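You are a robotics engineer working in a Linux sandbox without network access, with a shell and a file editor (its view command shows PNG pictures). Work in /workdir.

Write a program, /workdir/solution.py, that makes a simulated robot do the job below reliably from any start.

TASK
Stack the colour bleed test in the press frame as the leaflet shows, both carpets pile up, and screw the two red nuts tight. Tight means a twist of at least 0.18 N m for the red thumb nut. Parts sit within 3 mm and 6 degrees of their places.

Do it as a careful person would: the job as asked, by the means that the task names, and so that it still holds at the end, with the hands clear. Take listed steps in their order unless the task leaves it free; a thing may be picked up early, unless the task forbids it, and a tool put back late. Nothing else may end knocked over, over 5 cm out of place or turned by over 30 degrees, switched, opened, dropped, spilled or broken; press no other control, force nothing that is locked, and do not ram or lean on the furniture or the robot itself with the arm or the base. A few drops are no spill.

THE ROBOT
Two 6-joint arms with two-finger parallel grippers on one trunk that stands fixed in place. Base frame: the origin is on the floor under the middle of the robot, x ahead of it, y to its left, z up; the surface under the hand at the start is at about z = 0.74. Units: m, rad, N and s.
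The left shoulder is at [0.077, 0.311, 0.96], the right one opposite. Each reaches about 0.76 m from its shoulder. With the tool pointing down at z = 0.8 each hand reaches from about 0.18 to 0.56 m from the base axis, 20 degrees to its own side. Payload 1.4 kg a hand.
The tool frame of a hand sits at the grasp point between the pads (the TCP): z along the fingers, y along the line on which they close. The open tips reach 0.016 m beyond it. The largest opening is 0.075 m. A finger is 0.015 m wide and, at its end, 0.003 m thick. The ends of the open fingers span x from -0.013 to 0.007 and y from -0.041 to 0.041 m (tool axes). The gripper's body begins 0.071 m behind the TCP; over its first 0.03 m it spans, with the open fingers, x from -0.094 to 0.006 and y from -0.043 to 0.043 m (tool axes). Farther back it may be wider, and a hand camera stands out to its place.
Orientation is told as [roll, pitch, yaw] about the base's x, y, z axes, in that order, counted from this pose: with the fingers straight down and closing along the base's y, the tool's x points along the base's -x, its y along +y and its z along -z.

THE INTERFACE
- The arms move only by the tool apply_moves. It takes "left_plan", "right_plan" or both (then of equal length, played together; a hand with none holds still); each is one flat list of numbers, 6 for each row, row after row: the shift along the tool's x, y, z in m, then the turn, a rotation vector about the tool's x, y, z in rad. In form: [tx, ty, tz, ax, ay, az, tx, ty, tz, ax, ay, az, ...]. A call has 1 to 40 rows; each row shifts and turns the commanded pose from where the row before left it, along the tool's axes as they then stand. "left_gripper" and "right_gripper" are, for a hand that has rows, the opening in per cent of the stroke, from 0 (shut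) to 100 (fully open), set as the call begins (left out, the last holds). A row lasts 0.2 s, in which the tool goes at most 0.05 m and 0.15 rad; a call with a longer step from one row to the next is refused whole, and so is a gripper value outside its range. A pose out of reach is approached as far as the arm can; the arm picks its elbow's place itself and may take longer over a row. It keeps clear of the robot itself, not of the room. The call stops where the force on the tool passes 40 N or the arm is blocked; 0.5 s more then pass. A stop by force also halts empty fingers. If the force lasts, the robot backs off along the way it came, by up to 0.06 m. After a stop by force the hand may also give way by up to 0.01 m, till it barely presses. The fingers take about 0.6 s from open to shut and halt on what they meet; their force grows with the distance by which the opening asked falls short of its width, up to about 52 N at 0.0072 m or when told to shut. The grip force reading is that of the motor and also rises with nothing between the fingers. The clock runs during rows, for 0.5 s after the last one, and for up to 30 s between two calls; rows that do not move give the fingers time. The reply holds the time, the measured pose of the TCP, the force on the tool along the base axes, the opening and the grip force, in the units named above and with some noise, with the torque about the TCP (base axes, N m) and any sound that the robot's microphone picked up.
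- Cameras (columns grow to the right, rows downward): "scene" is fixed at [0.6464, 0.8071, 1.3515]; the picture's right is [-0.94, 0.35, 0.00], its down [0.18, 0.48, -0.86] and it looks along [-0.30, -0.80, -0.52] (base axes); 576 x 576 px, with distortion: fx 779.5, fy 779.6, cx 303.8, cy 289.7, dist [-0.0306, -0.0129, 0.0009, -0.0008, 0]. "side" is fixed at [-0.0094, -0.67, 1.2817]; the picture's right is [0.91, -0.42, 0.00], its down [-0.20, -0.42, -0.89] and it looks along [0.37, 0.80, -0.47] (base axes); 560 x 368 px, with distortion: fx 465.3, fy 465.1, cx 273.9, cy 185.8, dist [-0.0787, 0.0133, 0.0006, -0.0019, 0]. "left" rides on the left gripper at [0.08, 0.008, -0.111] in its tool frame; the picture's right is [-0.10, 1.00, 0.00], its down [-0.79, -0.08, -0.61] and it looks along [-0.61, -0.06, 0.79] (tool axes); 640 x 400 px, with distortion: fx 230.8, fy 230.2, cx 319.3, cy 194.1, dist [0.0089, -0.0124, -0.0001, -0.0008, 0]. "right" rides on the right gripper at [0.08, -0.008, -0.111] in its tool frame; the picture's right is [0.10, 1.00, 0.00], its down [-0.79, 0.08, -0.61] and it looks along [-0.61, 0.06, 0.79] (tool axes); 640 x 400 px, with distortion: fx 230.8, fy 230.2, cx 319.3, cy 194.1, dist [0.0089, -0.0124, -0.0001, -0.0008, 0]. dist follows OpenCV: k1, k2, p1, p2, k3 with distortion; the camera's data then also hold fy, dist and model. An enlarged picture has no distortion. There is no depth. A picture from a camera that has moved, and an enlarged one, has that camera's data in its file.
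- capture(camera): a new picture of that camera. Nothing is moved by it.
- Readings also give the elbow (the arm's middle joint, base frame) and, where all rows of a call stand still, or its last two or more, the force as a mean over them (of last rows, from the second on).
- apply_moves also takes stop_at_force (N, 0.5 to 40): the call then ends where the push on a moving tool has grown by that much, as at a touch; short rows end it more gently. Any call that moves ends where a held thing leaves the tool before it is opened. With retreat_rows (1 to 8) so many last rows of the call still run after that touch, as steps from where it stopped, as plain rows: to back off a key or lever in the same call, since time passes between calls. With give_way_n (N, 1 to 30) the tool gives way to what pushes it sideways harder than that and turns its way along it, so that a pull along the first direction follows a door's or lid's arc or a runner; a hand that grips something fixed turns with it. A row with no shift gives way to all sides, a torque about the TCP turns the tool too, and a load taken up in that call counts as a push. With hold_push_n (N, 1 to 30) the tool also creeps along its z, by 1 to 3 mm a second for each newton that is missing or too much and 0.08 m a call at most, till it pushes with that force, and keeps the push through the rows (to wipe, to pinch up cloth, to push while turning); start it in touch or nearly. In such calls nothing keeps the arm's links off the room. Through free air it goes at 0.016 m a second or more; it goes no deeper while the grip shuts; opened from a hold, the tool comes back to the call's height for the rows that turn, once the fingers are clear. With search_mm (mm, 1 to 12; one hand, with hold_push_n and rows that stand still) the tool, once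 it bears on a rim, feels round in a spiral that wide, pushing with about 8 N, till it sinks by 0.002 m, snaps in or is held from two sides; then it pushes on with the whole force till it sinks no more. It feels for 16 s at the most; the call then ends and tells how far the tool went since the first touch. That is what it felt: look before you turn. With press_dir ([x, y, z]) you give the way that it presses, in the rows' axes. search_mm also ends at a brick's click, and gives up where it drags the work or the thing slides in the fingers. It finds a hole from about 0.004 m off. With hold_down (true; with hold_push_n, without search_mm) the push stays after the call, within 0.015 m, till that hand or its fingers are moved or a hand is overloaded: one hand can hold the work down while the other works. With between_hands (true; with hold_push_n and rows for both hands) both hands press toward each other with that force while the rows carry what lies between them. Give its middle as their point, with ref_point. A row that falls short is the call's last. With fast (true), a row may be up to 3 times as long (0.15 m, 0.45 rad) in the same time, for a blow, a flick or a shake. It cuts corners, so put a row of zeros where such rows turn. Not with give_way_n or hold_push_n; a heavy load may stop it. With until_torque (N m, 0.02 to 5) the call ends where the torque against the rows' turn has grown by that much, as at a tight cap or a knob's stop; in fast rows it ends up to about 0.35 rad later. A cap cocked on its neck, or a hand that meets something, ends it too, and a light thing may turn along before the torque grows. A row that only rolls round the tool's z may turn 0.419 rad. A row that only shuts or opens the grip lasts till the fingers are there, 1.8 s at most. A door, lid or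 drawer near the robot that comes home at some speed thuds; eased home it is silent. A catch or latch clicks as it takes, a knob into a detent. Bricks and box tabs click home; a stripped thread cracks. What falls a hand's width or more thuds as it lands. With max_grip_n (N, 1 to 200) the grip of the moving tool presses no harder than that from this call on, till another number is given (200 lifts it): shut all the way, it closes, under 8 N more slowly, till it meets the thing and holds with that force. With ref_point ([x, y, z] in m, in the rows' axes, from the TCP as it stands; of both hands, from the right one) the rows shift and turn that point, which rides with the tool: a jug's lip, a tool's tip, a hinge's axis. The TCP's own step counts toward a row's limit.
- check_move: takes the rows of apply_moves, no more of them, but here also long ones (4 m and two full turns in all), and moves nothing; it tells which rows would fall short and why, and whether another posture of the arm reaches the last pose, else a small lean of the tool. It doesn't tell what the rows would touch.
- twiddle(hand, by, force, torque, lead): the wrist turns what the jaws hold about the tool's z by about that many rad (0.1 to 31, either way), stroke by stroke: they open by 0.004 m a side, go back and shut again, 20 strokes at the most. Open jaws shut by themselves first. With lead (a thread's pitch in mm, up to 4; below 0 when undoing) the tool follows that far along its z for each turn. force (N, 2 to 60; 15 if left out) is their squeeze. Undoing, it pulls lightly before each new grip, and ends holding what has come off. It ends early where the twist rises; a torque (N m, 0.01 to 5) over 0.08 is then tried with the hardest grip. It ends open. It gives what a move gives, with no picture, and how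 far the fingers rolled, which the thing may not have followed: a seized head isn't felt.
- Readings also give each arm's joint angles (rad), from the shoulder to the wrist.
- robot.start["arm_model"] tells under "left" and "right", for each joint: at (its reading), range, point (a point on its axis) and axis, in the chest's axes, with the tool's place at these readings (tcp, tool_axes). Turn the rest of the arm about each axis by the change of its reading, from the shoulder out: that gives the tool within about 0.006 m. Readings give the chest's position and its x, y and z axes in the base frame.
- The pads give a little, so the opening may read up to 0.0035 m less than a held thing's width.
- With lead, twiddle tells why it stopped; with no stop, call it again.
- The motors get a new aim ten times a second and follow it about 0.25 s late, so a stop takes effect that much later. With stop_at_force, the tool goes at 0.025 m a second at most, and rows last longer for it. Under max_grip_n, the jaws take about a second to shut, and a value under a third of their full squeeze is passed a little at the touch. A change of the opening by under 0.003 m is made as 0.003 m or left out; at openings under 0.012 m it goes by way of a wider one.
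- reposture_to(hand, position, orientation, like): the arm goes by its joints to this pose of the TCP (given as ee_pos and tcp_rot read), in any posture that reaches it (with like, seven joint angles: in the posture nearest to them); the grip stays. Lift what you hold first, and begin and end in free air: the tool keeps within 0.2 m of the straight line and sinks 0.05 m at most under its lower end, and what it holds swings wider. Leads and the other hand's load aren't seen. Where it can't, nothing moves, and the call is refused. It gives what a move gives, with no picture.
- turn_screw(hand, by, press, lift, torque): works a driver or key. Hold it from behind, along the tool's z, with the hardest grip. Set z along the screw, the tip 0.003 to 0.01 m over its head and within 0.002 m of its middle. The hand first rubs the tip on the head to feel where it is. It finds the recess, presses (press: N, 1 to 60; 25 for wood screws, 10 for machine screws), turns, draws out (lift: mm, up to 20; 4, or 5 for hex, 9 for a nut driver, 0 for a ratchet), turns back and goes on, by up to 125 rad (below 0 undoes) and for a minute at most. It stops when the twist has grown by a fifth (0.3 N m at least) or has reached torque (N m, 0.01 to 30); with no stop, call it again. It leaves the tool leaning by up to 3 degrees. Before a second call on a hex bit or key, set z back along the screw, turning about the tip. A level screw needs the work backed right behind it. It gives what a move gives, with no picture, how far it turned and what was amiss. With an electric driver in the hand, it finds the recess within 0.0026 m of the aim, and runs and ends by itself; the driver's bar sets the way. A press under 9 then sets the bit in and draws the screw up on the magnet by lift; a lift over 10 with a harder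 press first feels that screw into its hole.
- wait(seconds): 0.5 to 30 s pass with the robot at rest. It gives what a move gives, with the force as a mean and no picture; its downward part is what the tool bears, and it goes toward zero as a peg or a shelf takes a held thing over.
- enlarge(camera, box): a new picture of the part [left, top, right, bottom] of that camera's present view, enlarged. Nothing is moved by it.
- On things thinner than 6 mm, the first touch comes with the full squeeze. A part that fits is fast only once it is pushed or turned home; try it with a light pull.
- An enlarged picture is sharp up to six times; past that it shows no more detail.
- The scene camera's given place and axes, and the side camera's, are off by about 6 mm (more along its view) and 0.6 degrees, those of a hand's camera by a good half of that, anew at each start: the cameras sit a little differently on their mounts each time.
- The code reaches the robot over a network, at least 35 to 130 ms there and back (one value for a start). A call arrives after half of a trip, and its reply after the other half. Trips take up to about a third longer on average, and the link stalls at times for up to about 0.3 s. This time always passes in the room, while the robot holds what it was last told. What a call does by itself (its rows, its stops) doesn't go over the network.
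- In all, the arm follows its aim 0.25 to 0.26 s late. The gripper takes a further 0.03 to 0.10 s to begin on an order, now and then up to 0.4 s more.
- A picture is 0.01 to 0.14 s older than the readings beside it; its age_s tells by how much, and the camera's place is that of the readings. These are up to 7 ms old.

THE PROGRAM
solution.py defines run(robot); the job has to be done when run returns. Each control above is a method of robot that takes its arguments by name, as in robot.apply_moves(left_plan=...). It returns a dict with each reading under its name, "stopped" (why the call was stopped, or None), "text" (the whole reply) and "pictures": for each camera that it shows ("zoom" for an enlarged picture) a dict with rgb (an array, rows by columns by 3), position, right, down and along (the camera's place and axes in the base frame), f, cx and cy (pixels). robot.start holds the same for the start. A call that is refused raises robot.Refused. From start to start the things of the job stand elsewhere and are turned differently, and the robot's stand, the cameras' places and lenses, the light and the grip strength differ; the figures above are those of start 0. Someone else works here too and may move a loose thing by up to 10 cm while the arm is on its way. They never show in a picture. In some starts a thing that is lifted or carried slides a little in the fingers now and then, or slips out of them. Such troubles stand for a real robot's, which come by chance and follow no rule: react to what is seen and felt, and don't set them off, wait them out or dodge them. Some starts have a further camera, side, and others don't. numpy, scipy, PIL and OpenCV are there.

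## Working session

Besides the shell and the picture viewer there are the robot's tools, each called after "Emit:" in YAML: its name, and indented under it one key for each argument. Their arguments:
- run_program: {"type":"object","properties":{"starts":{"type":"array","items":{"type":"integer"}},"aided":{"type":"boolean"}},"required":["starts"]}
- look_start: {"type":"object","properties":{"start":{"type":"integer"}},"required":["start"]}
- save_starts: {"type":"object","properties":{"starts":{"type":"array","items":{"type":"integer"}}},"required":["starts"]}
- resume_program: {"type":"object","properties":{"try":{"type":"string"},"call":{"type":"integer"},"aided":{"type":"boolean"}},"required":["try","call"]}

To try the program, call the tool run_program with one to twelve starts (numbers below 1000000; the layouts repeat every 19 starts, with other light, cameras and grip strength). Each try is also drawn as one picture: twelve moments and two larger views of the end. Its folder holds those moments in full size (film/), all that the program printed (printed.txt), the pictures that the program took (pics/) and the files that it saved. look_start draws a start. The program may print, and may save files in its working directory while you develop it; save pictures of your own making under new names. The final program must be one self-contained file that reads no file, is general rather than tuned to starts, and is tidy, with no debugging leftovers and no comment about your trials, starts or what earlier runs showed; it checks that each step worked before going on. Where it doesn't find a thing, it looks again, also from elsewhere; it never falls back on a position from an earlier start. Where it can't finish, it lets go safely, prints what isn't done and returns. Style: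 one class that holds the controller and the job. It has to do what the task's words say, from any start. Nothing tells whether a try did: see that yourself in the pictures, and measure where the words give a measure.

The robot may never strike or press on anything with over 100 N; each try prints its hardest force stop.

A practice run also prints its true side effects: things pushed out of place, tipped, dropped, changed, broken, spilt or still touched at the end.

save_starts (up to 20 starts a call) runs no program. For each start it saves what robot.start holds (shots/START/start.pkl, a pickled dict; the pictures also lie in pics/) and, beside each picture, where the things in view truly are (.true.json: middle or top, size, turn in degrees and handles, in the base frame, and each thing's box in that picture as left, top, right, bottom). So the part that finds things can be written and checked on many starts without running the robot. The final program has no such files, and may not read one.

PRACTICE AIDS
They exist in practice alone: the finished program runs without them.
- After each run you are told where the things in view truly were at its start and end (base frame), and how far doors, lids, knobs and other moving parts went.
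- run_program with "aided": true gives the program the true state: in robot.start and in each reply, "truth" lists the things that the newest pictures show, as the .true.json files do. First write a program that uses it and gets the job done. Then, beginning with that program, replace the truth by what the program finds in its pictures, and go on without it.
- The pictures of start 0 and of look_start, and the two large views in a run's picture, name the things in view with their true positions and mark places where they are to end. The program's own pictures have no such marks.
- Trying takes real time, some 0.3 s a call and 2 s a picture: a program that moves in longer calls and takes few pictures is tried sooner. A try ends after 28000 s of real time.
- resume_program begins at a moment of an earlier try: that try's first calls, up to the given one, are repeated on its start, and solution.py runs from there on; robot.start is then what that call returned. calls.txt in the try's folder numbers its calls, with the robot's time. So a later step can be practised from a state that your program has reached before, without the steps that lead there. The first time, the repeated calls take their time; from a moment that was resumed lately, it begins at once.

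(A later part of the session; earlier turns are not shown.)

```bash
cd /workdir && for d in runs/046_start2* runs/047_start2*; do echo "== $d: $(tr '\n' '|' < $d/printed.txt)"; done; cmp solution.py old/final_v2.py && echo same
```

```text
== runs/046_start200: Mishap: the pressure bar does not go down into its place.|The test is stacked and both thumb nuts are tight.|
== runs/046_start201: The test is stacked and both thumb nuts are tight.|
== runs/046_start202: Mishap: the press load is not where it was.|The test is stacked and both thumb nuts are tight.|
== runs/046_start203: The test is stacked and both thumb nuts are tight.|
== runs/046_start204: The test is stacked and both thumb nuts are tight.|
== runs/046_start205: Mishap: the thumb nut is not where it was.|The test is stacked and both thumb nuts are tight.|
== runs/046_start206: The test is stacked and both thumb nuts are tight.|
== runs/046_start207: The test is stacked and both thumb nuts are tight.|
== runs/046_start208: Mishap: the amber plate slipped out of the fingers.|The test is stacked and both thumb nuts are tight.|
== runs/046_start209: Mishap: the pressure bar slipped out of the fingers.|The test is stacked and both thumb nuts are tight.|
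== runs/046_start210: The test is stacked and both thumb nuts are tight.|
== runs/046_start211: The test is stacked and both thumb nuts are tight.|
== runs/047_start212: The test is stacked and both thumb nuts are tight.|
== runs/047_start213: The test is stacked and both thumb nuts are tight.|
== runs/047_start214: The test is stacked and both thumb nuts are tight.|
== runs/047_start215: The test is stacked and both thumb nuts are tight.|
== runs/047_start216: Mishap: the pressure bar slipped out of the fingers.|Mishap: the pressure bar slipped out of the fingers.|The test is stacked and both thumb nuts are tight.|
== runs/047_start217: The test is stacked and both thumb nuts are tight.|
== runs/047_start218: Mishap: the thumb nut is not where it was.|The test is stacked and both thumb nuts are tight.|
same
```

View /workdir/runs/047_start216/film.png

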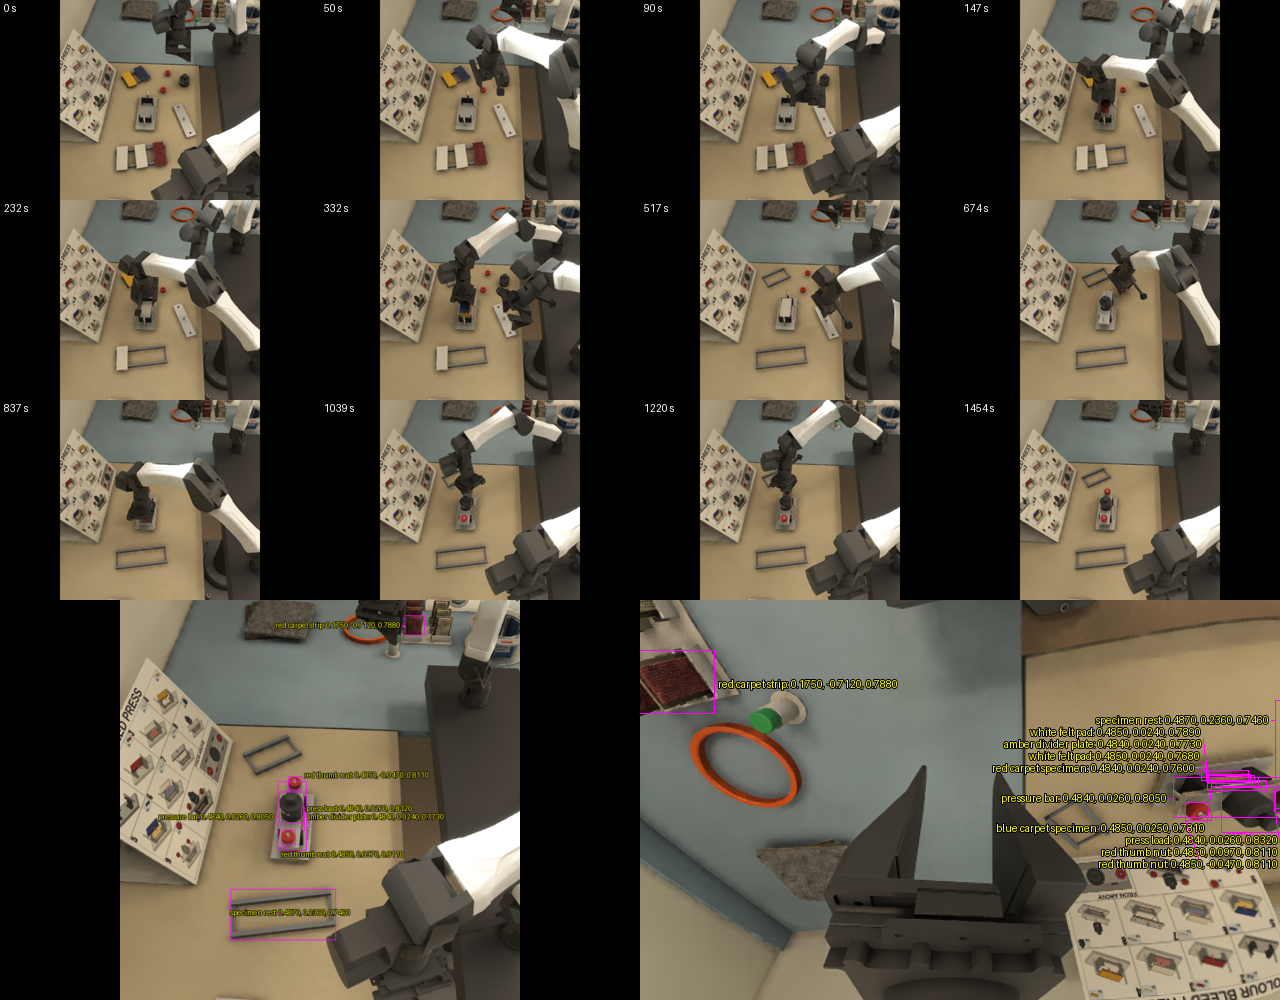

